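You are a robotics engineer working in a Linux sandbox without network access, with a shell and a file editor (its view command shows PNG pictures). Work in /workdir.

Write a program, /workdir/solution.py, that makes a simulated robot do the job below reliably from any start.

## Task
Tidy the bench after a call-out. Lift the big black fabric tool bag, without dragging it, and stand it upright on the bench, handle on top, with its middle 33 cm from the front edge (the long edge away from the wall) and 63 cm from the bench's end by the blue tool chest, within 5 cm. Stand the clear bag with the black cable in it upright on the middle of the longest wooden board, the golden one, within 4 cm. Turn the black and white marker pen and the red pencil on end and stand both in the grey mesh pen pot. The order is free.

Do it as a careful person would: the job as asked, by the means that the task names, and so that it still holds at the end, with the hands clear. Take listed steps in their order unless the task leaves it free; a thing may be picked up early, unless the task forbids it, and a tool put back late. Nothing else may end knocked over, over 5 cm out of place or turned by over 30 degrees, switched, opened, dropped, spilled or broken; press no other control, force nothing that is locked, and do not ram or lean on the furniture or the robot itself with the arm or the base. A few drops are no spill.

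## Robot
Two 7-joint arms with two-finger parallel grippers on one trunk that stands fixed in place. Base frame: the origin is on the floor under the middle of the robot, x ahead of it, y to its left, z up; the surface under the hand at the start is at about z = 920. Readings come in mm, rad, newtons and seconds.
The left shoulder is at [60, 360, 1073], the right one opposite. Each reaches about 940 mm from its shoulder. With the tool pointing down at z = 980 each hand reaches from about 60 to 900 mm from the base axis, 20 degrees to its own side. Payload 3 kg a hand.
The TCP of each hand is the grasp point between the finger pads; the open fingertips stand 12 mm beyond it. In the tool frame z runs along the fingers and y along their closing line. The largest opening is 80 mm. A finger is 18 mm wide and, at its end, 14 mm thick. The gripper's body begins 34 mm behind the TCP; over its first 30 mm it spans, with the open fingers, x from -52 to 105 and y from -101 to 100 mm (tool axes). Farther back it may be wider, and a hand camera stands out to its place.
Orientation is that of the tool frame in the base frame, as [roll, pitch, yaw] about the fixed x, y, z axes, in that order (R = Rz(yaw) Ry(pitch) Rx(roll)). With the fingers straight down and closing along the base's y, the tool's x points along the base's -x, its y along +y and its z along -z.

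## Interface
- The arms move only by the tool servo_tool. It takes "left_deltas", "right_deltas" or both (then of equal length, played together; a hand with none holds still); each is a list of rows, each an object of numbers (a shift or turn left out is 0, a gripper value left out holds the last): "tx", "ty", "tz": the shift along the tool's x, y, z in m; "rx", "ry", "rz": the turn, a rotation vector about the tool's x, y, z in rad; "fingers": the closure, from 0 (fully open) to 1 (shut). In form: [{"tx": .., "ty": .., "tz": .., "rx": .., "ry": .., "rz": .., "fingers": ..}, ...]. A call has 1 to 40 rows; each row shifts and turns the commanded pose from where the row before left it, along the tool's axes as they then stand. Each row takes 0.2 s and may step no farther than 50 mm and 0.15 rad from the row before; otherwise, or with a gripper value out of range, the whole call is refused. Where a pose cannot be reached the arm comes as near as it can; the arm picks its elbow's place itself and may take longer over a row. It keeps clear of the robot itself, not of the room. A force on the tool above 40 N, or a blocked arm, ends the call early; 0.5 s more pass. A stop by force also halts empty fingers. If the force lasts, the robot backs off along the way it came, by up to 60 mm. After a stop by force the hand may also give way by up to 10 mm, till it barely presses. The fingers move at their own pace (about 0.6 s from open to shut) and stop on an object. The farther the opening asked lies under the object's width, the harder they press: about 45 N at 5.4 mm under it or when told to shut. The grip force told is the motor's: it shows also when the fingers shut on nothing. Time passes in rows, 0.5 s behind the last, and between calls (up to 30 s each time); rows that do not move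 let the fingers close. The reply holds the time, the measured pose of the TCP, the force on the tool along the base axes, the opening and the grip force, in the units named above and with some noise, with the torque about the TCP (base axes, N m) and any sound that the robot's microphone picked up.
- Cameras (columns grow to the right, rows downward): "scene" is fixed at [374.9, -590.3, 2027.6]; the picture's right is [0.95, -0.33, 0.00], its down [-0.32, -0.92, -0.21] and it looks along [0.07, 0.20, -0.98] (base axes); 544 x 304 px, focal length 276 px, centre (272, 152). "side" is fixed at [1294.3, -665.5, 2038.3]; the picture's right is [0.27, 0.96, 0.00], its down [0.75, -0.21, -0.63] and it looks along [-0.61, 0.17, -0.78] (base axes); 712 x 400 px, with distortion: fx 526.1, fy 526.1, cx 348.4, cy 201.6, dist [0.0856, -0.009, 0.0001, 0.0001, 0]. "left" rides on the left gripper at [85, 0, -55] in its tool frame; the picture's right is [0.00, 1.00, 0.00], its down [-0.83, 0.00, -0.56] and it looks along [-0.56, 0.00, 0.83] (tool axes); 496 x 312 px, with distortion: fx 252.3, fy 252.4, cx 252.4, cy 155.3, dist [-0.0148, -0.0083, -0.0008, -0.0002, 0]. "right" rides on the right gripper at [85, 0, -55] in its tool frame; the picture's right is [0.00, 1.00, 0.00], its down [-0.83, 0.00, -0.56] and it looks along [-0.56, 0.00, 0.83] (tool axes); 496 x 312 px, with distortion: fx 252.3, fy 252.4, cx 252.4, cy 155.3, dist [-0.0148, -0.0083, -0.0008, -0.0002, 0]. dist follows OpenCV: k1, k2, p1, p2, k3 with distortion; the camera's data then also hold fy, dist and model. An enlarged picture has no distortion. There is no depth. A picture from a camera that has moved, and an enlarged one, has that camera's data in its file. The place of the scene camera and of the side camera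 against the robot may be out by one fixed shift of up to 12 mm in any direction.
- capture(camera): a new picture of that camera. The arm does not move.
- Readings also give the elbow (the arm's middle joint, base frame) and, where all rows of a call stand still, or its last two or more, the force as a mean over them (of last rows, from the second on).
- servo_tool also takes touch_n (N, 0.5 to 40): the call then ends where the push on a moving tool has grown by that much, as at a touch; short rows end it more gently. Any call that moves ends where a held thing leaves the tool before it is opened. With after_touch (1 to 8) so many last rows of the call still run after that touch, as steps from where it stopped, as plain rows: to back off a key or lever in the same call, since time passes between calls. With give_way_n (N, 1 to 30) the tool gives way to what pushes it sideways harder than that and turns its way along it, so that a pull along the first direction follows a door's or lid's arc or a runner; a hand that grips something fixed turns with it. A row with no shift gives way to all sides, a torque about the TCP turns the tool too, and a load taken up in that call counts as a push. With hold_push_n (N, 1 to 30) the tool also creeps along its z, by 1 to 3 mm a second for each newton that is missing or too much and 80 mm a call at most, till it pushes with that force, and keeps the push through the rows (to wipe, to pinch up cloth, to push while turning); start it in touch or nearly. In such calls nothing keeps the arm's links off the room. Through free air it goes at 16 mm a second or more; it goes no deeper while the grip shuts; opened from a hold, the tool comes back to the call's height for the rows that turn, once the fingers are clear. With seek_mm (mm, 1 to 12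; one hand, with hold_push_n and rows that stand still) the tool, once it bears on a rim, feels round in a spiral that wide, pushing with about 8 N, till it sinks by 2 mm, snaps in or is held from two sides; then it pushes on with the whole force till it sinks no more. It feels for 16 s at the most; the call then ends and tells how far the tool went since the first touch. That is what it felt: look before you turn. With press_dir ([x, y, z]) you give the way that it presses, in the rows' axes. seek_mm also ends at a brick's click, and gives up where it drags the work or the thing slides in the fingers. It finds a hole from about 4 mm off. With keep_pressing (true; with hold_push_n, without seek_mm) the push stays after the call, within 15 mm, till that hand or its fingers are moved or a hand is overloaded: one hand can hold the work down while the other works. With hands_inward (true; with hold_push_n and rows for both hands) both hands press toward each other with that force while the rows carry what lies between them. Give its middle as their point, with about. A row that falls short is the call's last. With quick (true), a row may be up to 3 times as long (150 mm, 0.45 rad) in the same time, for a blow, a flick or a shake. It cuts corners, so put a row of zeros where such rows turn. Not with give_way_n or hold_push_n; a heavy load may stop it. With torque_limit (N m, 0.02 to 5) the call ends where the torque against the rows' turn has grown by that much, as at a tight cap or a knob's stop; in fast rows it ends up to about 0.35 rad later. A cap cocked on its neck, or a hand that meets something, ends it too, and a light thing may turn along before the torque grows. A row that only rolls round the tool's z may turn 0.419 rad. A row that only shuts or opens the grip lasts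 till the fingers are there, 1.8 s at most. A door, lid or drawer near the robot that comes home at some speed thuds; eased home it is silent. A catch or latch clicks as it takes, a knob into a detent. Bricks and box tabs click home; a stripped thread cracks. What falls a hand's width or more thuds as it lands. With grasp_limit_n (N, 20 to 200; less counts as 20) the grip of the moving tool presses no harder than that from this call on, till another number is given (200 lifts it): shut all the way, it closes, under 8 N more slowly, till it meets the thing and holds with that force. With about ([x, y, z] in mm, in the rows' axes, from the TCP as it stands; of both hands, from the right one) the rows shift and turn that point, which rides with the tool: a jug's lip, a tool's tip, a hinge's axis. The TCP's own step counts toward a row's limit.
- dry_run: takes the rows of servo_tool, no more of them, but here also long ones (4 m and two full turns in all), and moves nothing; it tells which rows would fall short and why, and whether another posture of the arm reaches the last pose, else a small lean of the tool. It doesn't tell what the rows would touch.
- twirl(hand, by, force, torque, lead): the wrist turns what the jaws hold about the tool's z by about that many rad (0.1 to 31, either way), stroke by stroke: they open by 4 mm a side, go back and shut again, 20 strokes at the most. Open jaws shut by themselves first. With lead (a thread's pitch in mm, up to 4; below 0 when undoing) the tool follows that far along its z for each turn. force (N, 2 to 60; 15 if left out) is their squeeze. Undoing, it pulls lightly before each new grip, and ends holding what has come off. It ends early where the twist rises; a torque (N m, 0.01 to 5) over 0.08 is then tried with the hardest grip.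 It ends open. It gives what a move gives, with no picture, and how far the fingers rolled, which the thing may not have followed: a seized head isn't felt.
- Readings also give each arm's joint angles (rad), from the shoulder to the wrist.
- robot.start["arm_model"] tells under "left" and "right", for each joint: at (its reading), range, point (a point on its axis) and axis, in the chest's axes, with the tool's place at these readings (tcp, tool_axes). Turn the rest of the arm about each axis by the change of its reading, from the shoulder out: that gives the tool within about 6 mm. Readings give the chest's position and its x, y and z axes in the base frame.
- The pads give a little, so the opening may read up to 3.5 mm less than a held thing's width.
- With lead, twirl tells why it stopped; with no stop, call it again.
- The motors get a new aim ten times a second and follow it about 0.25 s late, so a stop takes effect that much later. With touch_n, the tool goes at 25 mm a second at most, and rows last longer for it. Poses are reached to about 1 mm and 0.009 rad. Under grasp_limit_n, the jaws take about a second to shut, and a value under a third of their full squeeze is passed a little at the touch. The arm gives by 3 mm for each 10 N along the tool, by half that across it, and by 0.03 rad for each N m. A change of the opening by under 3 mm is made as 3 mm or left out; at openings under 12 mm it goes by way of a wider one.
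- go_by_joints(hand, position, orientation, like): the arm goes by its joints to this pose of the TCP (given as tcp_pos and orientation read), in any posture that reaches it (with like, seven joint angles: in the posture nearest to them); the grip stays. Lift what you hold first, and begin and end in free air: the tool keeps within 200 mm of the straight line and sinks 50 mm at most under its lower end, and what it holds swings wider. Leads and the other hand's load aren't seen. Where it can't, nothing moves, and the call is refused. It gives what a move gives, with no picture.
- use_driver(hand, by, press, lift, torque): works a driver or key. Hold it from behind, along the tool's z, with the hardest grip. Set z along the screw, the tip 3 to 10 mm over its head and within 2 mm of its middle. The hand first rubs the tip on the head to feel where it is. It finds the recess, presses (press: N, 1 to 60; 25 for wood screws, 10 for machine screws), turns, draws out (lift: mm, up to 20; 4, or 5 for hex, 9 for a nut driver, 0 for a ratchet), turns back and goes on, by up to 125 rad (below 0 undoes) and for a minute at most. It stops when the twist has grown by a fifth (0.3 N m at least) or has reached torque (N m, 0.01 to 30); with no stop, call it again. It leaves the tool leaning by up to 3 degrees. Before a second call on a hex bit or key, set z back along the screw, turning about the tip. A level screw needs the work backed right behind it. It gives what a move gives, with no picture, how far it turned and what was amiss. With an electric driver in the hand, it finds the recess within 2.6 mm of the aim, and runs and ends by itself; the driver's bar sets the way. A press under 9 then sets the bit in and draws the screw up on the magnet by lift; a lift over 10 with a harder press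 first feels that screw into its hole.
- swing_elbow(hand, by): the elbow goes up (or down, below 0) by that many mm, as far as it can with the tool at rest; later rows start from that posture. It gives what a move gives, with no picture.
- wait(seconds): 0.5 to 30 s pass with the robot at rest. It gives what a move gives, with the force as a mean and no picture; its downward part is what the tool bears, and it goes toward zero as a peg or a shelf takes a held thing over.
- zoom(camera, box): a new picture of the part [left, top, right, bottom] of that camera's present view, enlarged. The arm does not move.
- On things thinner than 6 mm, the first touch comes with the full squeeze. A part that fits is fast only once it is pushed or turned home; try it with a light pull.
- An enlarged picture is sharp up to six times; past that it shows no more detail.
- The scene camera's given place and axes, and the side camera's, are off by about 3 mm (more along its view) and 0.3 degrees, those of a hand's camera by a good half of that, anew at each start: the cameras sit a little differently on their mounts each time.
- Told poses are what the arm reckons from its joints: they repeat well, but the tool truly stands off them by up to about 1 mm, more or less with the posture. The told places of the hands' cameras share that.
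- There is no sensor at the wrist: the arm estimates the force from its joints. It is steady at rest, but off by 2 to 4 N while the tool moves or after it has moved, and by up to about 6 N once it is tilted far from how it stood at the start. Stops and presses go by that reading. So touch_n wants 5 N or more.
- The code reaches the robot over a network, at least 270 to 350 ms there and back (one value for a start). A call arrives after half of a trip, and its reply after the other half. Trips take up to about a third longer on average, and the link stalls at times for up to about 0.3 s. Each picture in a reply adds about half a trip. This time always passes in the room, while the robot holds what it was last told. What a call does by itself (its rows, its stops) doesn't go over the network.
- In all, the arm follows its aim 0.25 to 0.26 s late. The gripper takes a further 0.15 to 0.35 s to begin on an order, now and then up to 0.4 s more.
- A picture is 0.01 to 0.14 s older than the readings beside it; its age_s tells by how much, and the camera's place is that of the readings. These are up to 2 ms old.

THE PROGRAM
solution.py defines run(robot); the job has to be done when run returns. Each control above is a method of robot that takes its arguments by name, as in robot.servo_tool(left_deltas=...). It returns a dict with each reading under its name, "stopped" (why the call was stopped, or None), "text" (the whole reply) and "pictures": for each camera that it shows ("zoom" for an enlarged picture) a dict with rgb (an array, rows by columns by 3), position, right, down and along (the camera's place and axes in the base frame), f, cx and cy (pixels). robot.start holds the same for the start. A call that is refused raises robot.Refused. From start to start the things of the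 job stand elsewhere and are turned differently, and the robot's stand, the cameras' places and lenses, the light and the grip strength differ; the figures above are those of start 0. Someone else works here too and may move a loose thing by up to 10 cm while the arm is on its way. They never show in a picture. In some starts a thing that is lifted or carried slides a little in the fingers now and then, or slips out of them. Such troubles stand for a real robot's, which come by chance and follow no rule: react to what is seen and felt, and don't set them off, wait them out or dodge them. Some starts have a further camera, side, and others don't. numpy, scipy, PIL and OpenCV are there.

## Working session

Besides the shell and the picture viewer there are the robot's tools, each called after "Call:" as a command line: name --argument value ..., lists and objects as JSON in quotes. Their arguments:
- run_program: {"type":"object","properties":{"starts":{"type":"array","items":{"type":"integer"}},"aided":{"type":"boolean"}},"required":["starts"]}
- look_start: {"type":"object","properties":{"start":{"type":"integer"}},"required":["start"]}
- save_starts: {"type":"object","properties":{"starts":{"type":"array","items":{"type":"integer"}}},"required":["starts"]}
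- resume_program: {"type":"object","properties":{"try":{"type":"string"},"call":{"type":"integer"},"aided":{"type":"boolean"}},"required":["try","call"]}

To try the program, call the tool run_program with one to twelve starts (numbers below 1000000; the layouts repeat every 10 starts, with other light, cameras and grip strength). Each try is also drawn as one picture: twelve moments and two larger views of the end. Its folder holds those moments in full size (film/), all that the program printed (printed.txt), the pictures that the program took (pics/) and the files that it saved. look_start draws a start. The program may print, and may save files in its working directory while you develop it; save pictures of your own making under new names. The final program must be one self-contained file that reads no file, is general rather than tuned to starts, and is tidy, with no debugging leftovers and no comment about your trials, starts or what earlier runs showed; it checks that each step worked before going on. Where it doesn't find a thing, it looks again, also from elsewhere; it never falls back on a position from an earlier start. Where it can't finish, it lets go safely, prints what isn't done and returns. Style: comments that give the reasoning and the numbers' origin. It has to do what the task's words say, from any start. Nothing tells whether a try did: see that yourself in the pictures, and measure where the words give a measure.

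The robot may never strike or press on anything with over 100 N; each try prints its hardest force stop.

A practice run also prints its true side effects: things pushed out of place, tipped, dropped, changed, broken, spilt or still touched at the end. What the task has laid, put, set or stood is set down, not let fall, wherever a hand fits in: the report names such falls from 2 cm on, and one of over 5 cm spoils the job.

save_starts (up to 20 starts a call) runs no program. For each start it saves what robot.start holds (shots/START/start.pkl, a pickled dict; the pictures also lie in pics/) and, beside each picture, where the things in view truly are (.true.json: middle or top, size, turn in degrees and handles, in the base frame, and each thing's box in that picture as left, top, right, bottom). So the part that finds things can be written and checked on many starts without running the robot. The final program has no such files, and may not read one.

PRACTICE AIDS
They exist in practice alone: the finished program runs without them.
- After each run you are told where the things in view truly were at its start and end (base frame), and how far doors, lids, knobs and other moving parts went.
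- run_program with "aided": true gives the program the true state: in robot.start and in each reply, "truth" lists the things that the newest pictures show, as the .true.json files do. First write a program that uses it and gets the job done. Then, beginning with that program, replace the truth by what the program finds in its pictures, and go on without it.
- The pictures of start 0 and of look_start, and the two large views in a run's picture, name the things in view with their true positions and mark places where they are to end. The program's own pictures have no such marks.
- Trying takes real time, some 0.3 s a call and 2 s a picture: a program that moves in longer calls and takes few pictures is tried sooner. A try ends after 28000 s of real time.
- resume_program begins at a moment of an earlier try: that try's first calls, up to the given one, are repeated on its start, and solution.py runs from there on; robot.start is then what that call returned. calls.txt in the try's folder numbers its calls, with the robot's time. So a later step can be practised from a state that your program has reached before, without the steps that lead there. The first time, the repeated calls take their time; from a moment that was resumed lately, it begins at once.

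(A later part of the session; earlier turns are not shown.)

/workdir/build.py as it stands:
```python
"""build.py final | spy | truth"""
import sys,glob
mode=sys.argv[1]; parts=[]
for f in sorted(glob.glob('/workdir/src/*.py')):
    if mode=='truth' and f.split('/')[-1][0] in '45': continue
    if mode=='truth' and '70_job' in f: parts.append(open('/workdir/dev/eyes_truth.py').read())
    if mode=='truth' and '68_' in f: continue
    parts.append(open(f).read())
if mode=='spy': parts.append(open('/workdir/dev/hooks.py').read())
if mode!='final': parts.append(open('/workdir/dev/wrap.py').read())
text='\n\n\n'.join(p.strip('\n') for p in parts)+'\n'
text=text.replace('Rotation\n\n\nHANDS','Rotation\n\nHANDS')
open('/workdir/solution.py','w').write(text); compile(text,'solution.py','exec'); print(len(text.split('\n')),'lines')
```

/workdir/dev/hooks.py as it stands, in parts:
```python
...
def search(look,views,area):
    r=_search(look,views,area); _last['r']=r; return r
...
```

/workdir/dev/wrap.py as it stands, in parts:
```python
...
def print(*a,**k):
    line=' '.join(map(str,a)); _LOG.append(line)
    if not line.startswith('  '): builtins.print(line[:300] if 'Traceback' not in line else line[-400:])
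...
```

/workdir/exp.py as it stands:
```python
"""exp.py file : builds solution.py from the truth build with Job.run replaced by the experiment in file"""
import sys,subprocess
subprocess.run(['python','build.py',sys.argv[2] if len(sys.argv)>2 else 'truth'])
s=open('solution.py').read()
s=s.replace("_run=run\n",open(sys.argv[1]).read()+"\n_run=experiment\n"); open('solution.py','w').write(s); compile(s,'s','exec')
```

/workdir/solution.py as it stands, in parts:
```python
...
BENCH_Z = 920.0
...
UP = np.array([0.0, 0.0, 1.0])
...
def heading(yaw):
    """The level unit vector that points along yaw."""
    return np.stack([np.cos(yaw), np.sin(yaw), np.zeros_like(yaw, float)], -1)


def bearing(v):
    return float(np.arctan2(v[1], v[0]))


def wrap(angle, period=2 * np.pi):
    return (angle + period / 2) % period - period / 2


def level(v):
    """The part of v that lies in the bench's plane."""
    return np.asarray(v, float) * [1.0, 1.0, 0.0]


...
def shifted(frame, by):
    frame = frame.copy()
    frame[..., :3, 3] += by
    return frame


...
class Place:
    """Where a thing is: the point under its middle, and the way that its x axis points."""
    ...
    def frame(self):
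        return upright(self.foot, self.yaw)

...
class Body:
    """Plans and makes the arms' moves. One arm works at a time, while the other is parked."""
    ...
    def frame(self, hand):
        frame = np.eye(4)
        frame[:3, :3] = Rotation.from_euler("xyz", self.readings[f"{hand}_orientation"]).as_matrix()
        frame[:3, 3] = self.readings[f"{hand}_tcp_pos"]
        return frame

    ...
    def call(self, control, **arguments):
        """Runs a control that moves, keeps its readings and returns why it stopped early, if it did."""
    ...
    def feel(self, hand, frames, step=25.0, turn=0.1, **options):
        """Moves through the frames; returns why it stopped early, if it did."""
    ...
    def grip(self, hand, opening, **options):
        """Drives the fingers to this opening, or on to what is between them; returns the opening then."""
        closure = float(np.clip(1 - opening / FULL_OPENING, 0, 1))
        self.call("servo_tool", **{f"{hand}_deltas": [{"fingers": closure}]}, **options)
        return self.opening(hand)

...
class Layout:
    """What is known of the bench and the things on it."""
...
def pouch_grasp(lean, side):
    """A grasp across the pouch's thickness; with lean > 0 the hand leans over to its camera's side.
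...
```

View /workdir/v/a.png

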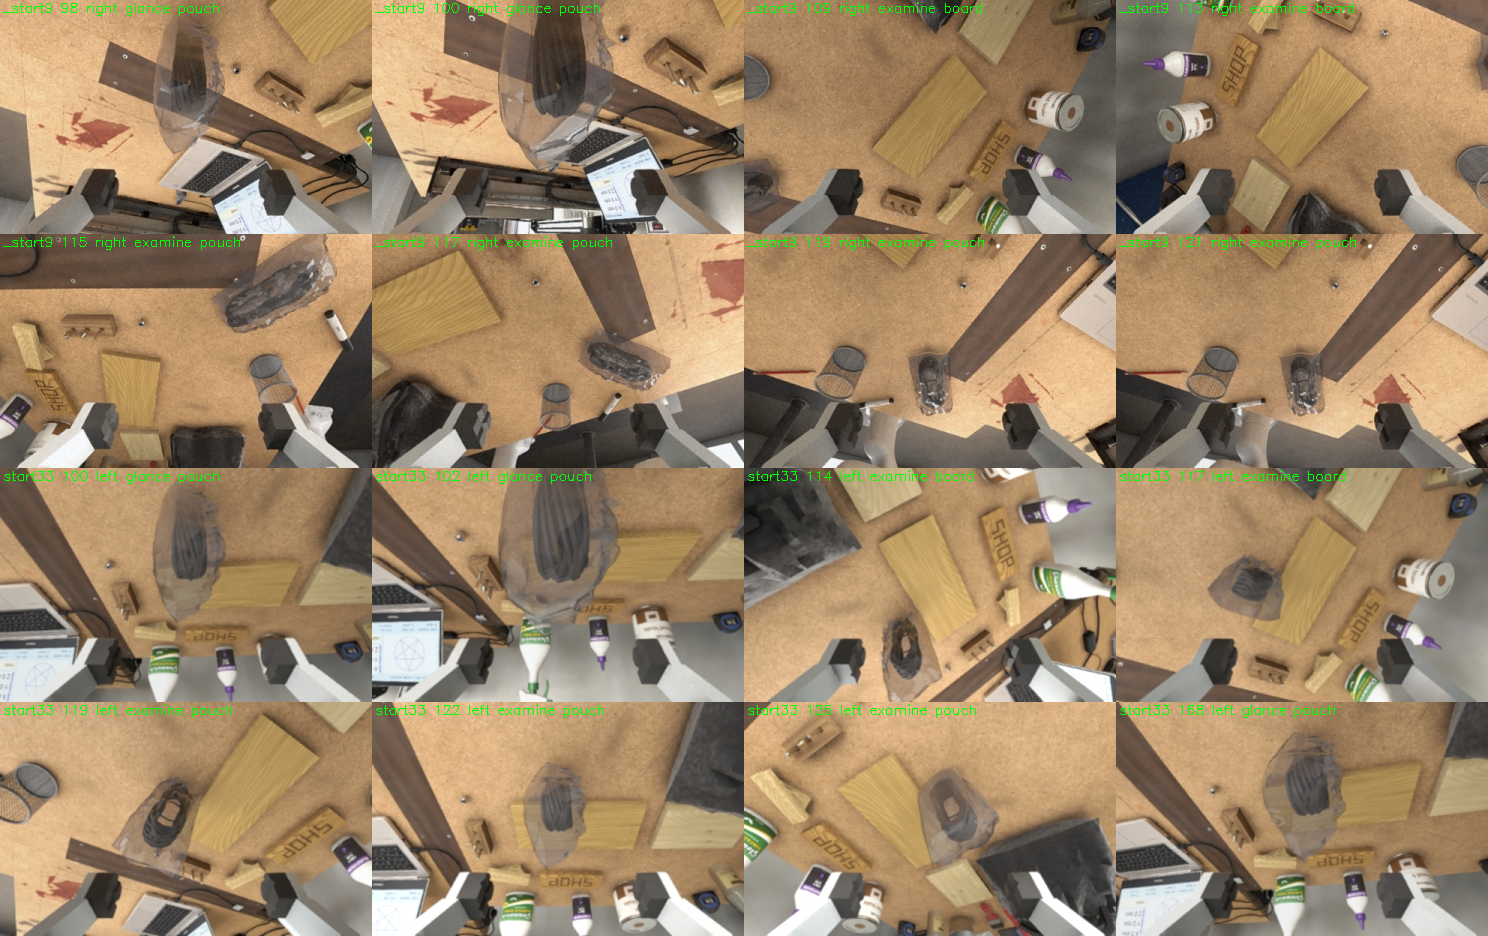

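```bash
cd /workdir; cat > slips.py <<'EOF'
"""slips.py glob : takes, slips, slides, mover"""
import glob,sys,re
for r in sorted(glob.glob('runs/'+sys.argv[1]+'/full.txt')):
    out=[]
    for l in open(r):
        m=re.search(r'take (\w+).*F=([\d.]+)',l)
        if m: out.append(m[1]+('('+m[2][:2]+')' if m[1]=='bag' else '')); continue
        if 'left the tool' in l and '! call' in l: out.append('SLIP'+re.search(r'call (\d+)',l)[1])
        elif 'in hand' in l: out.append('slide')
        elif 'no longer' in l: out.append('MOVED-'+l.split()[2])
        elif 'dry run' in l: out.append('dry')
        elif '~ call' in l and 'pouch moved' in l: out.append('t'+re.search(r'tilt (\d+)',l)[1])
        elif l.startswith('Trouble') and 'slipped' not in l: out.append('['+l[9:40].strip()+']')
    print(r[5:-9],' '.join(out)[:330])
EOF
python slips.py '01[47]_*'; grep -h "~ call" runs/017_start{3,4,6,21,14}/full.txt | grep -v "tilt [5-9][0-9]" | cut -c1-150
```

```text
014_start0 bag(45) pouch marker slide MOVED-pencil pencil slide
014_start11 bag(39) pouch marker slide pencil slide
014_start14 bag(22) pouch t2 SLIP108 MOVED-board [no way to handle the marker was] [no way to handle the pencil was] pouch MOVED-board marker SLIP188 [no way to handle the pencil was] pouch MOVED-board [no way to handle the marker was] [no way to handle the pencil was]
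014_start2 bag(32) pouch MOVED-marker pencil slide marker slide
014_start3 bag(29) pouch marker slide SLIP140 pencil slide marker SLIP196 [no way to handle the marker was]
014_start5 bag(26) pouch slide marker slide MOVED-pencil pencil slide slide
014_start6 bag(39) pouch [the fingers shut to 0 mm, which] pencil slide [the fingers shut to 0 mm, which] [the fingers shut to 0 mm, which]
014_start7 bag(24) [stopped in row 14 (right hand):] [no way to handle the pouch was] marker SLIP99 [no way to handle the pencil was] bag(24) SLIP127 pouch t0 SLIP151 marker slide slide pencil slide pouch slide
014_start8 bag(39) pouch marker slide [the fingers shut to 14 mm, whic] pencil slide slide
014_start9 bag(39) pouch [the fingers shut to 0 mm, which] pencil slide slide [the fingers shut to 0 mm, which] [the fingers shut to 0 mm, which]
017_start14 bag(23) pouch marker pencil SLIP190 pencil slide
017_start21 bag(26) pouch t0 SLIP98 pouch slide marker [no way to handle the pencil was] pencil SLIP225 dry pencil
017_start22 bag(23) pouch slide marker pencil
017_start25 bag(35) pouch marker slide pencil
017_start28 bag(39) pouch marker pencil
017_start3 bag(29) pouch slide marker SLIP140 MOVED-marker marker pencil slide
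017_start30 bag(36) pouch marker pencil
017_start33 bag(39) pouch t11 SLIP107 [stopped in row 10 (left hand):] [stopped in row 10 (left hand):] [stopped in row 10 (left hand):] marker pencil slide pouch t0
017_start4 bag(33) pouch MOVED-marker marker SLIP172 marker pencil slide
017_start6 bag(40) pouch dry dry MOVED-marker marker pencil
017_start7 bag(23) pouch marker [no way to handle the pencil was] pencil
017_start9 bag(39) pouch t21 t90 SLIP104 [the pouch is not to be seen] dry dry [no way to handle the marker was] pencil [the pouch is not to be seen] [the pouch is not to be seen] [the left arm fell short by 30 m] [the left arm fell short by 37 m] [the left arm fell short by 33 m] [the left arm fell short by 38 m] [the pouch is not to be s
  ~ call 102 pouch in hand [39.  0. 86.] -> [42.  0. 91.] w 61.0
  ~ call 140 servo_tool: marker moved [-4. -2.  0.] to [375.0, 125.0, 929.0] yaw -143.0->-141.0 tilt 0 hand dist 84 t=356.6
  ~ call 224 pencil in hand [41.  1. 30.] -> [40.  0. 33.] w 5.3
  ~ call 149 servo_tool: marker moved [ 22. -89.   0.] to [408.0, -156.0, 929.0] yaw -78.0->-77.0 tilt 0 hand dist 62 t=374.6
  ~ call 172 servo_tool: marker moved [-8.  6. -1.] to [401.0, -150.0, 928.0] yaw -80.0->-79.0 tilt 36 hand dist 83 t=426.5
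  ~ call 230 pencil in hand [47.  0. 30.] -> [45. -1. 35.] w 5.3
  ~ call 151 servo_tool: marker moved [ 16. -82.   0.] to [299.0, -301.0, 929.0] yaw -22.0->-20.0 tilt 0 hand dist 84 t=401.9
  ~ call 98 servo_tool: pouch moved [ 4. -2.  0.] to [625.0, 71.0, 1020.0] yaw -178.0->-179.0 tilt 0 hand dist 122 t=264.9
  ~ call 130 pouch in hand [29. -1. 88.] -> [30.  0. 94.] w 61.1
  ~ call 225 servo_tool: pencil moved [ 0. -1.  0.] to [299.0, 418.0, 924.0] yaw 70.0->70.0 tilt 18 hand dist 78 t=527.8
  ~ call 190 servo_tool: pencil moved [11. 22.  0.] to [400.0, 261.0, 924.0] yaw -125.0->-126.0 tilt 36 hand dist 141 t=468.1
  ~ call 229 pencil in hand [44. -1. 46.] -> [43. -0. 50.] w 5.3
```

```bash
cd /workdir; cat > dev/x7.py <<'EOF'
def experiment(robot):
    L=Layout(); body=Body(robot,L); h='right'; rng=np.random.default_rng(SEED); robot.capture(camera=h)
    home=np.array(robot.T['pouch']['centre'],float)
    for height,speed in TRIALS:
        t=robot.T['pouch']; place=Place(level(t['centre'])+BENCH_Z*UP,np.radians(t['yaw']))
        side=1 if heading(place.yaw)@body.frame(h)[:3,0]>0 else -1
        hold=place.frame@pouch_grasp(np.radians(25),side); hold=shifted(hold,rng.normal(0,2,3)*[1,1,0.3])
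        body.feel(h,[shifted(hold,-45*hold[:3,2])]); body.feel(h,[hold],step=5); w=body.grip(h,0,grasp_limit_n=20)
        body.feel(h,[shifted(hold,height*UP)],step=5)
        d=heading(bearing(home-place.foot+1e-3)+rng.normal(0,0.9))
        rows=body.rows(h,[shifted(body.frame(h),speed*d)],speed/5+.01,1)
        k=rng.integers(0,4); rows[k]['fingers']=1-(w+5)/80
        for j in range(k+1,5): rows[j]['fingers']=1-(w+5-3.5*(j-k-1))/80
        body.call('servo_tool',right_deltas=rows); t1=robot.T['pouch']['tilt']
        w2=body.grip(h,0,grasp_limit_n=20); t2=robot.T['pouch']['tilt']
        body.grip(h,80); body.feel(h,[shifted(body.frame(h),-45*body.frame(h)[:3,2])]); t3=robot.T['pouch']['tilt']
        builtins.print(f"h{height} v{speed} dir{np.degrees(wrap(bearing(d)-place.yaw)):.0f} w{w:.0f}>{w2:.0f} tilt {t1},{t2},{t3}",end='; ')
        if t3>5: break
EOF
mk(){ python exp.py dev/x7.py spy >/dev/null; sed -i "s/^_run=experiment/SEED=$1; TRIALS=$2\n_run=experiment/" solution.py; }; mk 1 "[(7,20)]*14+[(7,40)]*8+[(14,20)]*8+[(24,20)]*12+[(30,50)]*12"; tail -20 solution.py | head -5
```

```text
        for j in range(k+1,5): rows[j]['fingers']=1-(w+5-3.5*(j-k-1))/80
        body.call('servo_tool',right_deltas=rows); t1=robot.T['pouch']['tilt']
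        w2=body.grip(h,0,grasp_limit_n=20); t2=robot.T['pouch']['tilt']
        body.grip(h,80); body.feel(h,[shifted(body.frame(h),-45*body.frame(h)[:3,2])]); t3=robot.T['pouch']['tilt']
        builtins.print(f"h{height} v{speed} dir{np.degrees(wrap(bearing(d)-place.yaw)):.0f} w{w:.0f}>{w2:.0f} tilt {t1},{t2},{t3}",end='; ')
```

Call:
resume_program --try "017_start9" --call 97 --aided true

```text
start 9: the program ran to its end; ended at 725 s after 257 calls; force stops 0; side effects: cable bag tipped; picture: runs/018_start9/film.png
truly, at the start (base frame, mm): packed tool bag middle [508.0, 127.0, 1042.0], turned 87.0 degrees; bench wing top top [720.0, 280.0, 920.0], turned -90.0 degrees; bagged cable middle [607.0, -282.0, 1020.0], turned 119.0 degrees; oak sign board middle [778.0, -40.0, 929.0], turned -101.0 degrees; marker pen middle [275.0, -254.0, 929.0], turned 134.0 degrees; pen pot middle [414.0, -148.0, 969.0], turned 116.0 degrees; pencil middle [276.0, -6.0, 924.0], turned -58.0 degrees; spare collet middle [710.0, -280.0, 929.0], turned -90.0 degrees; maple plaque middle [790.0, 280.0, 929.0], turned -90.0 degrees
truly, at the end (base frame, mm): packed tool bag middle [552.0, 261.0, 1042.0], turned 90.0 degrees; bench wing top top [720.0, 280.0, 920.0], turned -90.0 degrees; bagged cable middle [528.0, -128.0, 972.0], turned -90.0 degrees; oak sign board middle [778.0, -40.0, 929.0], turned -101.0 degrees; marker pen middle [275.0, -254.0, 929.0], turned 134.0 degrees; pen pot middle [412.0, -150.0, 969.0], turned 115.0 degrees; pencil middle [276.0, -6.0, 924.0], turned -58.0 degrees; spare collet middle [710.0, -280.0, 929.0], turned -90.0 degrees; straight router bit middle [790.0, -275.0, 955.0], turned -90.0 degrees; v groove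 router bit middle [820.0, -275.0, 953.0], turned -90.0 degrees; cutter block middle [820.0, -275.0, 934.0], turned 0.0 degrees; ball nose router bit middle [850.0, -275.0, 952.0], turned -90.0 degrees
truly, parts that move: letter c key slides from 0 (shut) to 2 (open) mm: -0 at the start, -0 to -0 on the way, -0 at the end
h7 v20 dir-141 w65>59 tilt 0,0,0; h7 v20 dir76 w64>61 tilt 5,4,0; h7 v20 dir-2 w65>60 tilt 0,0,0; h7 v20 dir20 w64>60 tilt 0,1,0; h7 v20 dir-89 w65>61 tilt 1,1,0; h7 v20 dir82 w66>62 tilt 4,4,0; h7 v20 dir180 w65>60 tilt 0,0,0; h7 v20 dir59 w64>61 tilt 1,2,0; h7 v20 dir-93 w64>60 tilt 0,0,0; h7 v20 dir77 w65>61 tilt 1,2,0; h7 v20 dir-89 w65>60 tilt 3,3,0; h7 v20 dir41 w65>60 tilt 1,2,0; h7 v20 dir164 w64>60 tilt 0,0,0; h7 v20 dir-80 w64>61 tilt 2,3,0; h7 v40 dir102 w64>61 tilt 2,3,0; h7 v40 dir-88 w64>59 tilt 0,1,0; h7 v40 dir116 w64>62 tilt 7,6,0; h7 v40 dir10 w64>61 tilt 0,1,0; h7 v40 dir-94 w65>60 tilt 0,0,0; h7 v40 dir131 w64>60 tilt 0,1,0; h7 v40 dir-40 w65>60 tilt 0,1,0; h7 v40 dir33 w65>60 tilt 0,0,0; h14 v20 dir177 w65>55 tilt 0,0,0; h14 v20 dir116 w65>56 tilt 0,1,0; h14 v20 dir-96 w65>57 tilt 1,3,0; h14 v20 dir-138 w65>55 tilt 0,0,0; h14 v20 dir115 w65>56 tilt 0,2,0; h14 v20 dir-62 w64>54 tilt 1,2,0; h14 v20 dir-9 w65>57 tilt 0,2,0; h14 v20 dir87 w65>56 tilt 3,4,0; h24 v20 dir123 w65>0 tilt 0,0,0; h24 v20 dir68 w65>0 tilt 90,90,90; END bag off 23 tilt 0 | pouch off 265 tilt 90 [920.0, 1024.0] | marker off 172 tilt 0 z [920.0, 938.0] | pencil off 198 tilt 0 z [920.0, 928.0] | calls 257 pics 1 t 724.4 real 204
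```

```bash
cd /workdir; ls; wc -l src/*.py
```

```text
build.py
dev
ds.py
exp.py
fitshape.py
fitshape2.py
geo.py
lg.py
lib0.py
lv.py
mont.py
offline.py
pics
runs
shots
slips.py
solution.py
src
src_ctx3
src_ctx4
start0
summ.py
t1.py
t10.py
t11.py
t12.py
t13.py
t14.py
t15.py
t16.py
t17.py
t18.py
t19.py
t2.py
t20.py
t21.py
t22.py
t23.py
t24.py
t25.py
t26.py
t27.py
t28.py
t3.py
t4.py
t5.py
t6.py
t7.py
t8.py
tile.py
v
    8 src/00_head.py
   26 src/05_measures.py
  108 src/10_geometry.py
   35 src/15_places.py
   78 src/20_arm.py
  266 src/30_motion.py
  107 src/40_pictures.py
  246 src/45_finding.py
  269 src/60_plans.py
   34 src/65_views.py
  139 src/68_eyes.py
  316 src/70_job.py
 1632 total
```

```bash
cd /workdir; cat src/00_head.py src/05_measures.py src/10_geometry.py src/15_places.py
```

```text
from contextlib import suppress
from copy import copy
from dataclasses import dataclass
from itertools import product

import cv2
import numpy as np
from scipy.spatial.transform import Rotation
HANDS = ("left", "right")
BENCH_Z = 920.0
POLE = np.array([-152.0, 0.0, 0.0])       # the camera pole between the arms, 50 mm thick
CAMERA_IN_TOOL = np.array([85.0, 0.0, -55.0])
CAMERA_SLANT = np.arctan2(0.56, 0.83)     # a hand's camera looks this far off the tool's z, towards -x
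FULL_OPENING = 80.0
PAD_REACH, PAD_HALF_WIDTH = 12.0, 9.0     # a pad's far corners, from the TCP

# The task's figures.
BAG_FROM_FRONT, BAG_FROM_END = 330.0, 630.0
BAG_TOLERANCE, POUCH_TOLERANCE = 50.0, 40.0

# The things' sizes, measured in pictures. A thing's frame lies under its middle, with x along it.
BAG_HALF = (135.0, 128.0)
BAG_BODY_HEIGHT, BAG_HEIGHT = 215.0, 245.0
BAG_MIDDLE = np.array([0.0, 0.0, 122.0])
HANDLE = np.array([0.0, 58.5, 235.0])     # the middle of the handle's bar, which runs along x
HANDLE_THICKNESS = 12.0
BAG_PIVOT = np.array([0.0, -100.0, 0.0])  # on the bottom edge that is farthest from the handle
BAG_HANG = np.radians(18)                 # the handle is off the middle, so the bag hangs this aslant
BAG_WEIGHT = 25.0
POUCH_HALF, POUCH_HEIGHT = (52.0, 42.0), 200.0
POUCH_PINCH_HEIGHT = 179.0                # it is a wedge, 65 mm thick here and 76 mm thick 18 mm lower
BOARD_HALF, BOARD_HEIGHT = (150.0, 70.0), 18.0
POT_RADIUS, POT_HEIGHT, POT_FLOOR = 40.0, 98.0, 5.0
PENS = {"marker": (135.0, 9.0), "pencil": (172.0, 4.0)}     # length, radius
UP = np.array([0.0, 0.0, 1.0])


def unit(v):
    v = np.asarray(v, float)
    return v / np.linalg.norm(v, axis=-1, keepdims=True)


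def heading(yaw):
    """The level unit vector that points along yaw."""
    return np.stack([np.cos(yaw), np.sin(yaw), np.zeros_like(yaw, float)], -1)


def bearing(v):
    return float(np.arctan2(v[1], v[0]))


def wrap(angle, period=2 * np.pi):
    return (angle + period / 2) % period - period / 2


def level(v):
    """The part of v that lies in the bench's plane."""
    return np.asarray(v, float) * [1.0, 1.0, 0.0]


def gap(a, b):
    """The distance of two points as seen from above."""
    return float(np.linalg.norm(level(a) - level(b)))


def pose(position, z, x):
    """The 4 x 4 frame at position with this z axis, and an x axis as near to x as can be."""
    z = unit(z)
    x = unit(x - z * np.dot(z, x))
    frame = np.eye(4)
    frame[:3] = np.column_stack([x, np.cross(z, x), z, position])
    return frame


def upright(position, yaw):
    return pose(position, UP, heading(yaw))


def shifted(frame, by):
    frame = frame.copy()
    frame[..., :3, 3] += by
    return frame


def turned(frame, axis, angle, about):
    """The frame, turned about the line that runs along axis through the point about."""
    move = np.eye(4)
    move[:3, :3] = Rotation.from_rotvec(unit(axis) * angle).as_matrix()
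    move[:3, 3] = about - move[:3, :3] @ about
    return move @ frame


def carried(frame, points):
    """Points given in frames (..., 4, 4), in the base frame: (..., number of points, 3)."""
    return np.asarray(points, float) @ np.swapaxes(frame[..., :3, :3], -1, -2) + frame[..., None, :3, 3]


def turn_between(a, b):
    """The rotation vector, in a's own axes, that takes frames a to frames b."""
    change = np.swapaxes(a[..., :3, :3], -1, -2) @ b[..., :3, :3]
    return Rotation.from_matrix(change.reshape(-1, 3, 3)).as_rotvec().reshape(change.shape[:-1])


def between(a, b, step, turn):
    """Evenly spaced frames from a (left out) to b, at most step mm and turn rad apart."""
    spin, shift = turn_between(a, b), b[..., :3, 3] - a[..., :3, 3]
    count = int(np.ceil(max(np.linalg.norm(shift, axis=-1).max() / step,
                            np.linalg.norm(spin, axis=-1).max() / turn, 1e-6)))
    frames = []
    for share in np.arange(1, count + 1) / count:
        frame = shifted(a, shift * share)
        part = Rotation.from_rotvec(spin.reshape(-1, 3) * share).as_matrix()
        frame[..., :3, :3] = a[..., :3, :3] @ part.reshape(a[..., :3, :3].shape)
        frames.append(frame)
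    return frames


@dataclass
class Block:
    """Room that something takes up: a prism that stands on the bench, with rounded corners."""
    middle: np.ndarray
    yaw: float
    half: tuple
    top: float
    rounding: float = 0.0

    def distance(self, points):
        offset = points - self.middle
        along = np.abs(offset @ heading(self.yaw)) - self.half[0]
        across = np.abs(offset @ heading(self.yaw + np.pi / 2)) - self.half[1]
        aside = (np.hypot(np.maximum(along, 0), np.maximum(across, 0))
                 + np.minimum(np.maximum(along, across), 0) - self.rounding)
        above = points[..., 2] - self.top
        return np.hypot(np.maximum(aside, 0), np.maximum(above, 0)) + np.minimum(np.maximum(aside, above), 0)


def clearance(centres, radii, blocks):
    """The least room between balls (..., number, 3) and the blocks."""
    room = np.full(centres.shape[:-2], np.inf)
    for block in blocks:
        room = np.minimum(room, (block.distance(centres) - radii).min(-1))
    return room
@dataclass
class Place:
    """Where a thing is: the point under its middle, and the way that its x axis points."""
    foot: np.ndarray
    yaw: float = 0.0
    score: float = 1.0

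    @property
    def frame(self):
        return upright(self.foot, self.yaw)

    @property
    def surroundings(self):
        """Where the thing may be after someone has moved it."""
        return Block(self.foot, 0.0, (130, 130), BENCH_Z + BAG_HEIGHT)


@dataclass
class Bench:
    corner: np.ndarray      # where the front edge meets the end by the tool chest
    inward: np.ndarray      # from the front edge towards the wall
    along: np.ndarray       # from that end along the bench

    def point(self, from_front, from_end):
        return self.corner + from_front * self.inward + from_end * self.along

    def depth(self, points):
        return (points - self.corner) @ self.inward

    @property
    def work_area(self):
        """The bench's free wing, up to the clutter along the wall."""
        return Block(self.point(380, 750), bearing(self.inward), (390, 750), BENCH_Z + BAG_HEIGHT)
```

```bash
cd /workdir; cat src/70_job.py
```

```text
class Job:
    """The four steps. Each is checked afterwards, and may be tried again from whatever state it has left."""

    def __init__(self, robot):
        self.layout = Layout()
        self.body = Body(robot, self.layout)
        self.eyes = Eyes(self.body, self.layout)
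        self.unsure = set(LOOKS)        # the things that have to be looked at before their places are used
        self.least_merit = -np.inf      # poorer plans have to wait, in case another step makes room
        self.begun = []                 # the plans so far
        self.board_doubted = False

    # ---- what the steps share

    def make_sure(self, *names):
        for name in names:
            if name in self.unsure:
                self.eyes.locate(name)
                self.unsure.discard(name)

    def begin(self, plans, name):
        """Takes a hand to the start of the best plan; one that has been tried before counts for less."""
        def merit(plan):
            return plan.merit - 0.3 * sum(old.hand == plan.hand and np.allclose(old.frames[1, :3], plan.frames[1, :3],
                                                                                atol=[0.15, 0.15, 0.15, 15], rtol=0)
                                          for old in self.begun)

        plan = self.body.begin(sorted(plans, key=merit, reverse=True))
        if plan is None:
            raise NoWay(f"no way to handle the {name} was found")
        self.begun.append(plan)
        self.body.glide(plan.hand, plan.frames[:1])
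        return plan

    def good(self, plans):
        return [plan for plan in plans if plan.merit >= self.least_merit]

    def last_look(self, hand, name):
        """Checks that nobody has moved a thing since it was placed, and returns its place as seen now."""
        known, seen = self.layout.places[name], self.eyes.glance(hand, name)
        if seen is None or gap(seen.foot, known.foot) > 12 or abs(wrap(seen.yaw - known.yaw)) > 0.25:
            raise Trouble(f"the {name} is no longer where it was seen")
        return seen

    def take(self, hand, name, least, most, force=60):
        """Shuts the fingers, and checks by their opening that they have the right thing."""
        width = self.body.grip(hand, 0, grasp_limit_n=force)
        if not least < width < most:
            raise Trouble(f"the fingers shut to {width:.0f} mm, which is not the {name}")
        self.body.holding = True
        return width

    def release(self, hand, opening, away):
        """Opens the fingers and draws them off towards the frame away, without taking anything along."""
        body = self.body
        body.holding, body.load[hand] = False, np.empty((0, 4))
        body.grip(hand, opening)
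        for _ in range(5):
            start = body.frame(hand)
            if not body.feel(hand, [shifted(start, 35 * unit((away - start)[:3, 3]))], step=5, touch_n=8):
                body.feel(hand, [away], step=12)
                return
            # Something has caught on a finger: go back, give way to the side, and open wider.
            body.feel(hand, [shifted(start, 6 * unit(level(body.force(hand)) + 1e-6))], step=3)
            body.grip(hand, min(body.opening(hand) + 12, FULL_OPENING))
        raise Caught(f"the {hand} hand is caught")

    # ---- the tool bag

    def move_bag(self):
        body = self.body
        self.make_sure("bag")
        plan = self.begin(self.good(bag_plans(body, self.layout)), "bag")
        hand, (hover, hold, *lifting, midway, over, _, standing, away) = plan.hand, plan.frames
        body.grip(hand, BAG_OPENING)
        self.last_look(hand, "bag")
        tare = body.force(hand)
        try:
            body.glide(hand, [shifted(hold, -35 * hold[:3, 2])], step=10, touch_n=10)
            body.glide(hand, [hold], step=4, touch_n=10)
            self.take(hand, "bag's handle", HANDLE_THICKNESS - 5, HANDLE_THICKNESS + 5)
            body.glide(hand, lifting, step=4, turn=0.03)
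            weight = body.weigh(hand) + tare[2]
            if abs(weight - BAG_WEIGHT) > 9:
                raise Trouble(f"the hand bears {weight:.0f} N, which is not the hanging bag")
            body.glide(hand, [midway, over], step=8, turn=0.04)
            self.layout.places["bag"] = plan.detail
        finally:
            with suppress(Trouble):
                if body.holding and body.force(hand)[2] - tare[2] < -12:
                    self.stand_bag(hand, np.linalg.inv(lifting[-1]) @ hold, tare)
            frame = body.frame(hand)
            self.release(hand, BAG_OPENING + 10, shifted(frame, -70 * frame[:3, 2]))

    def stand_bag(self, hand, untipping, tare):
        """Sets the hanging bag down: on to its low edge, and then over on that edge till it stands flat.

        untipping turns the tool from how it carries the bag to how it holds it standing. The bag is soft,
        so the way is felt: the hand keeps half of the weight, and yields to the side.
        """
        body = self.body
        standing = body.frame(hand) @ untipping
        out = unit(level(standing[:3, 1])) * np.sign(body.frame(hand)[2, 1])
        # A slide in the fingers feels like a touch, too; but then the hand still bears all the weight.
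        for _ in range(3):
            body.feel(hand, [shifted(body.frame(hand), -(BAG_CLEARANCE + 25) * UP)], step=1.4, touch_n=5)
            if tare[2] - body.force(hand)[2] < BAG_WEIGHT - 3:
                break
        touched = body.frame(hand)[:3, 3]
        for _ in range(16):
            frame, force = body.frame(hand), body.force(hand) - tare
            height = frame[2, 3] - BENCH_Z
            flat = height < HANDLE[2] + 2 or (height < HANDLE[2] + 14 and force @ out < -4.5)
            if flat or (frame[:3, 3] - touched) @ out > 100:
                break
            # The handle goes round the edge, which is 295 mm from it.
            ahead = unit(height * out - np.sqrt(max(295 ** 2 - height ** 2, 90 ** 2)) * UP)
            step = (8 * ahead + np.clip(0.2 * (force[2] + BAG_WEIGHT / 2), -3, 3) * UP
                    + np.clip(0.5 * force @ out, -3, 3) * out)
            frame[:3, :3] = between(frame, standing, np.inf, 0.03)[0][:3, :3]
            if body.feel(hand, [shifted(frame, step)], step=4):
                break
        for _ in range(6):
            force = body.force(hand) - tare
            if -force[2] < 3 and abs(force @ out) < 4:
                break
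            body.feel(hand, [shifted(body.frame(hand), 0.2 * force[2] * UP + 0.3 * (force @ out) * out)], step=2)

    # ---- the pouch

    def move_pouch(self):
        body, layout = self.body, self.layout
        self.make_sure("board", "pouch")
        plan = self.begin(self.good(pouch_plans(body, layout)), "pouch")
        hand, (hover, near, hold, lifted, midway, over, down, away) = plan.hand, plan.frames
        goal, grasp = plan.detail
        self.last_look(hand, "pouch")
        passed = []
        try:
            body.glide(hand, [near], step=12, touch_n=8)
            self.last_look(hand, "pouch")
            body.glide(hand, [hold], step=4, touch_n=6)
            # A harder grip squeezes the wedge out of the fingers.
            width = self.take(hand, "pouch", 55, 76, force=20)
            for frame in [lifted] + between(lifted, midway, 60, 0.4) + between(midway, over, 60, 0.4):
                # It narrows by 0.6 mm for each mm that it slides down, and the hand rises by as much.
                passed.append(shifted(frame, np.clip((width - body.opening(hand)) / 0.6, 0, 25) * UP))
                body.glide(hand, passed[-1:], step=10, turn=0.05)
            layout.places["pouch"] = Place(goal.foot + (POUCH_CLEARANCE - BOARD_HEIGHT) * UP, goal.yaw)
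            # The pouch hides much of the board, so this glance may be mistaken, and is heeded only once.
            board = None if self.board_doubted else self.eyes.glance(hand, "board")
            if board and gap(board.foot, layout.places["board"].foot) > 30:
                self.board_doubted = True
                raise Trouble("the board is no longer where it was seen")
            passed, hold = [], down
        finally:
            # After trouble on the way it goes back to where it came from.
            with suppress(Trouble):
                if body.holding:
                    body.feel(hand, passed[::-1], step=10, turn=0.05)
                    body.feel(hand, [shifted(hold, -6 * UP)], step=1.5, touch_n=5)
            frame = body.frame(hand)
            layout.places["pouch"] = Place(layout.ground("pouch", (frame @ np.linalg.inv(grasp))[:3, 3]), goal.yaw)
            self.release(hand, FULL_OPENING, shifted(frame, -90 * frame[:3, 2]))

    # ---- the pens

    def pot_pen(self, name):
        body, layout = self.body, self.layout
        self.make_sure("pot", name)
        plan = self.begin(self.good(pen_plans(body, layout, name)), name)
        hand, (end, grasp) = plan.hand, plan.detail
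        body.grip(hand, PEN_OPENING[name])
        try:
            for height, step in ((35, 15), (0, 2.5)):
                lying = layout.places[name] = self.last_look(hand, name)
                hover, hold, lifted = pen_pick_path(Place(lying.foot, lying.yaw + end * np.pi), grasp)
                body.feel(hand, [shifted(hold, height * UP)], step=step, touch_n=8)
                if body.frame(hand)[2, 3] > hold[2, 3] + height + 3:
                    raise Trouble(f"the hand does not get down to the {name}")
            self.take(hand, name, *PEN_WIDTH[name])
            grasp = np.linalg.inv(Place(lying.foot, lying.yaw + end * np.pi).frame) @ body.frame(hand)
            body.glide(hand, [lifted], step=12)
        except Trouble:
            self.release(hand, PEN_OPENING[name], shifted(body.frame(hand), 120 * UP))
            raise
        del layout.places[name]
        picked = body.posture(hand)
        try:
            self.stand_pen(hand, name, grasp)
        except Trouble:
            # It is laid back where it came from.
            with suppress(Trouble):
                if body.holding and body.travel(hand, picked):
                    body.feel(hand, [lifted, shifted(hold, 35 * UP)], step=12, touch_n=8)
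                    body.feel(hand, [hold], step=2.5, touch_n=8)
            layout.places[name] = Place(layout.ground(name, body.frame(hand)[:3, 3]), lying.yaw)
            self.release(hand, PEN_OPENING[name], shifted(body.frame(hand), 100 * UP))
            raise

    def stand_pen(self, hand, name, grasp):
        """Stands the held pen in the pot."""
        body, layout = self.body, self.layout
        length, radius = PENS[name]
        doubted = False
        for _ in range(4):
            axis = carried(np.linalg.inv(grasp), np.linspace((-length / 2, 0, radius), (length / 2, 0, radius), 8))
            body.load[hand] = np.column_stack([axis, np.full(len(axis), radius + 5)])
            plan = self.begin(pen_stand_plans(body, layout, name, hand, grasp), name)
            known, pot = layout.places["pot"], self.eyes.glance(hand, "pot")
            if pot is None:
                raise Trouble("the pot is no longer where it was seen")
            layout.put("pot", pot)
            if gap(pot.foot, known.foot) > 15:
                continue
            look, above, inside, away, up = shifted(plan.frames, pot.foot - known.foot)
            # With the fingers 180 mm above the bench the camera has the pot in view once more.
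            half_in = shifted(inside, (BENCH_Z + 180 - inside[2, 3]) * UP)
            body.glide(hand, [above], step=15, turn=0.07)
            stopped = body.feel(hand, [half_in], step=5, touch_n=6)
            seen = pot if doubted else self.eyes.glance(hand, "pot")
            doubted = True
            if not stopped and seen and gap(seen.foot, pot.foot) < 20:
                body.feel(hand, [shifted(inside, 14 * UP)], step=5, touch_n=6)
                body.feel(hand, [shifted(inside, -10 * UP)], step=1.5, touch_n=5)
                if body.frame(hand)[2, 3] < inside[2, 3] + 18 and body.opening(hand) > PEN_WIDTH[name][0]:
                    layout.potted[name] = tuple(carried(body.frame(hand), axis[[-1, 0]]))
                    self.release(hand, PEN_OPENING[name], away)
                    body.feel(hand, [up])
                    return
            body.glide(hand, [above], step=10)
        raise Trouble(f"the {name} does not go into the pot")

    # ---- the whole job

    def undone(self):
        """What is left to do, going by the last looks."""
        places, bench = self.layout.places, self.layout.bench
        done = set(self.layout.potted) - self.unsure
        if "bag" not in self.unsure and gap(places["bag"].foot, bench.point(BAG_FROM_FRONT, BAG_FROM_END)) < BAG_TOLERANCE - 8:
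            done.add("bag")
        if not {"pouch", "board"} & self.unsure and gap(places["pouch"].foot, places["board"].foot) < POUCH_TOLERANCE - 8:
            done.add("pouch")
        return [name for name in ("bag", "pouch", *PENS) if name not in done]

    def order(self):
        """The bags go first, for they stand in the pens' way; but not if they would hem a pen in at their goals."""
        def merit(layout, pen):
            return max((plan.merit for plan in pen_plans(self.body, layout, pen)), default=-1)

        undone, bench, places = self.undone(), self.layout.bench, self.layout.places
        if self.unsure or not {"bag", "pouch"} & set(undone):
            return undone
        later = copy(self.layout)
        later.places = dict(places, bag=Place(bench.point(BAG_FROM_FRONT, BAG_FROM_END), bearing(bench.inward)),
                            pouch=Place(places["board"].foot + BOARD_HEIGHT * UP))
        early = [name for name in undone if name in PENS and merit(self.layout, name) > merit(later, name) + 0.3]
        return sorted(undone, key=lambda name: name not in early)

    def attempt(self, action, *arguments):
        """Runs an action, and returns the trouble that it met, if any."""
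        try:
            action(*arguments)
        except Trouble as trouble:
            print(f"Trouble: {trouble}")
            return trouble
        return None

    def look_over(self, *names):
        """Looks at these things anew."""
        self.unsure.update(names)
        for name in names:
            self.attempt(self.make_sure, name)

    def step(self, name):
        """Tries a step till the pictures show that it is done, four times at the most."""
        action = {"bag": self.move_bag, "pouch": self.move_pouch}.get(name, lambda: self.pot_pen(name))
        for _ in range(4):
            trouble = self.attempt(action)
            for hand in HANDS:
                if self.body.opening(hand) < FULL_OPENING - 4:
                    self.body.grip(hand, FULL_OPENING)
            if isinstance(trouble, NoWay):
                return
            self.eyes.overview = []
            self.look_over(*{"bag": ["bag"], "pouch": ["board", "pouch"]}.get(
                name, [name] if name in self.layout.potted else ["pot", name]))
            if name not in self.undone() or name in self.unsure:
                return

    def work(self):
        for _ in range(3):
            if not self.attempt(self.eyes.find_bench):
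                break
        else:
            return
        self.look_over(*LOOKS)
        for self.least_merit in (0.3, -np.inf, -np.inf):
            for name in self.order():
                self.step(name)
            # A later step, or someone else, may have undone an earlier one.
            self.look_over("bag", "board", "pouch", *PENS)
            if not self.undone():
                break
        for hand in HANDS:
            self.attempt(self.body.park, hand)


def run(robot):
    job = Job(robot)
    try:
        job.work()
    except Caught as trouble:
        print(f"Stopped: {trouble}")
    undone = job.undone()
    print(f"Not done: {', '.join(undone)}" if undone else "All is done.")
```

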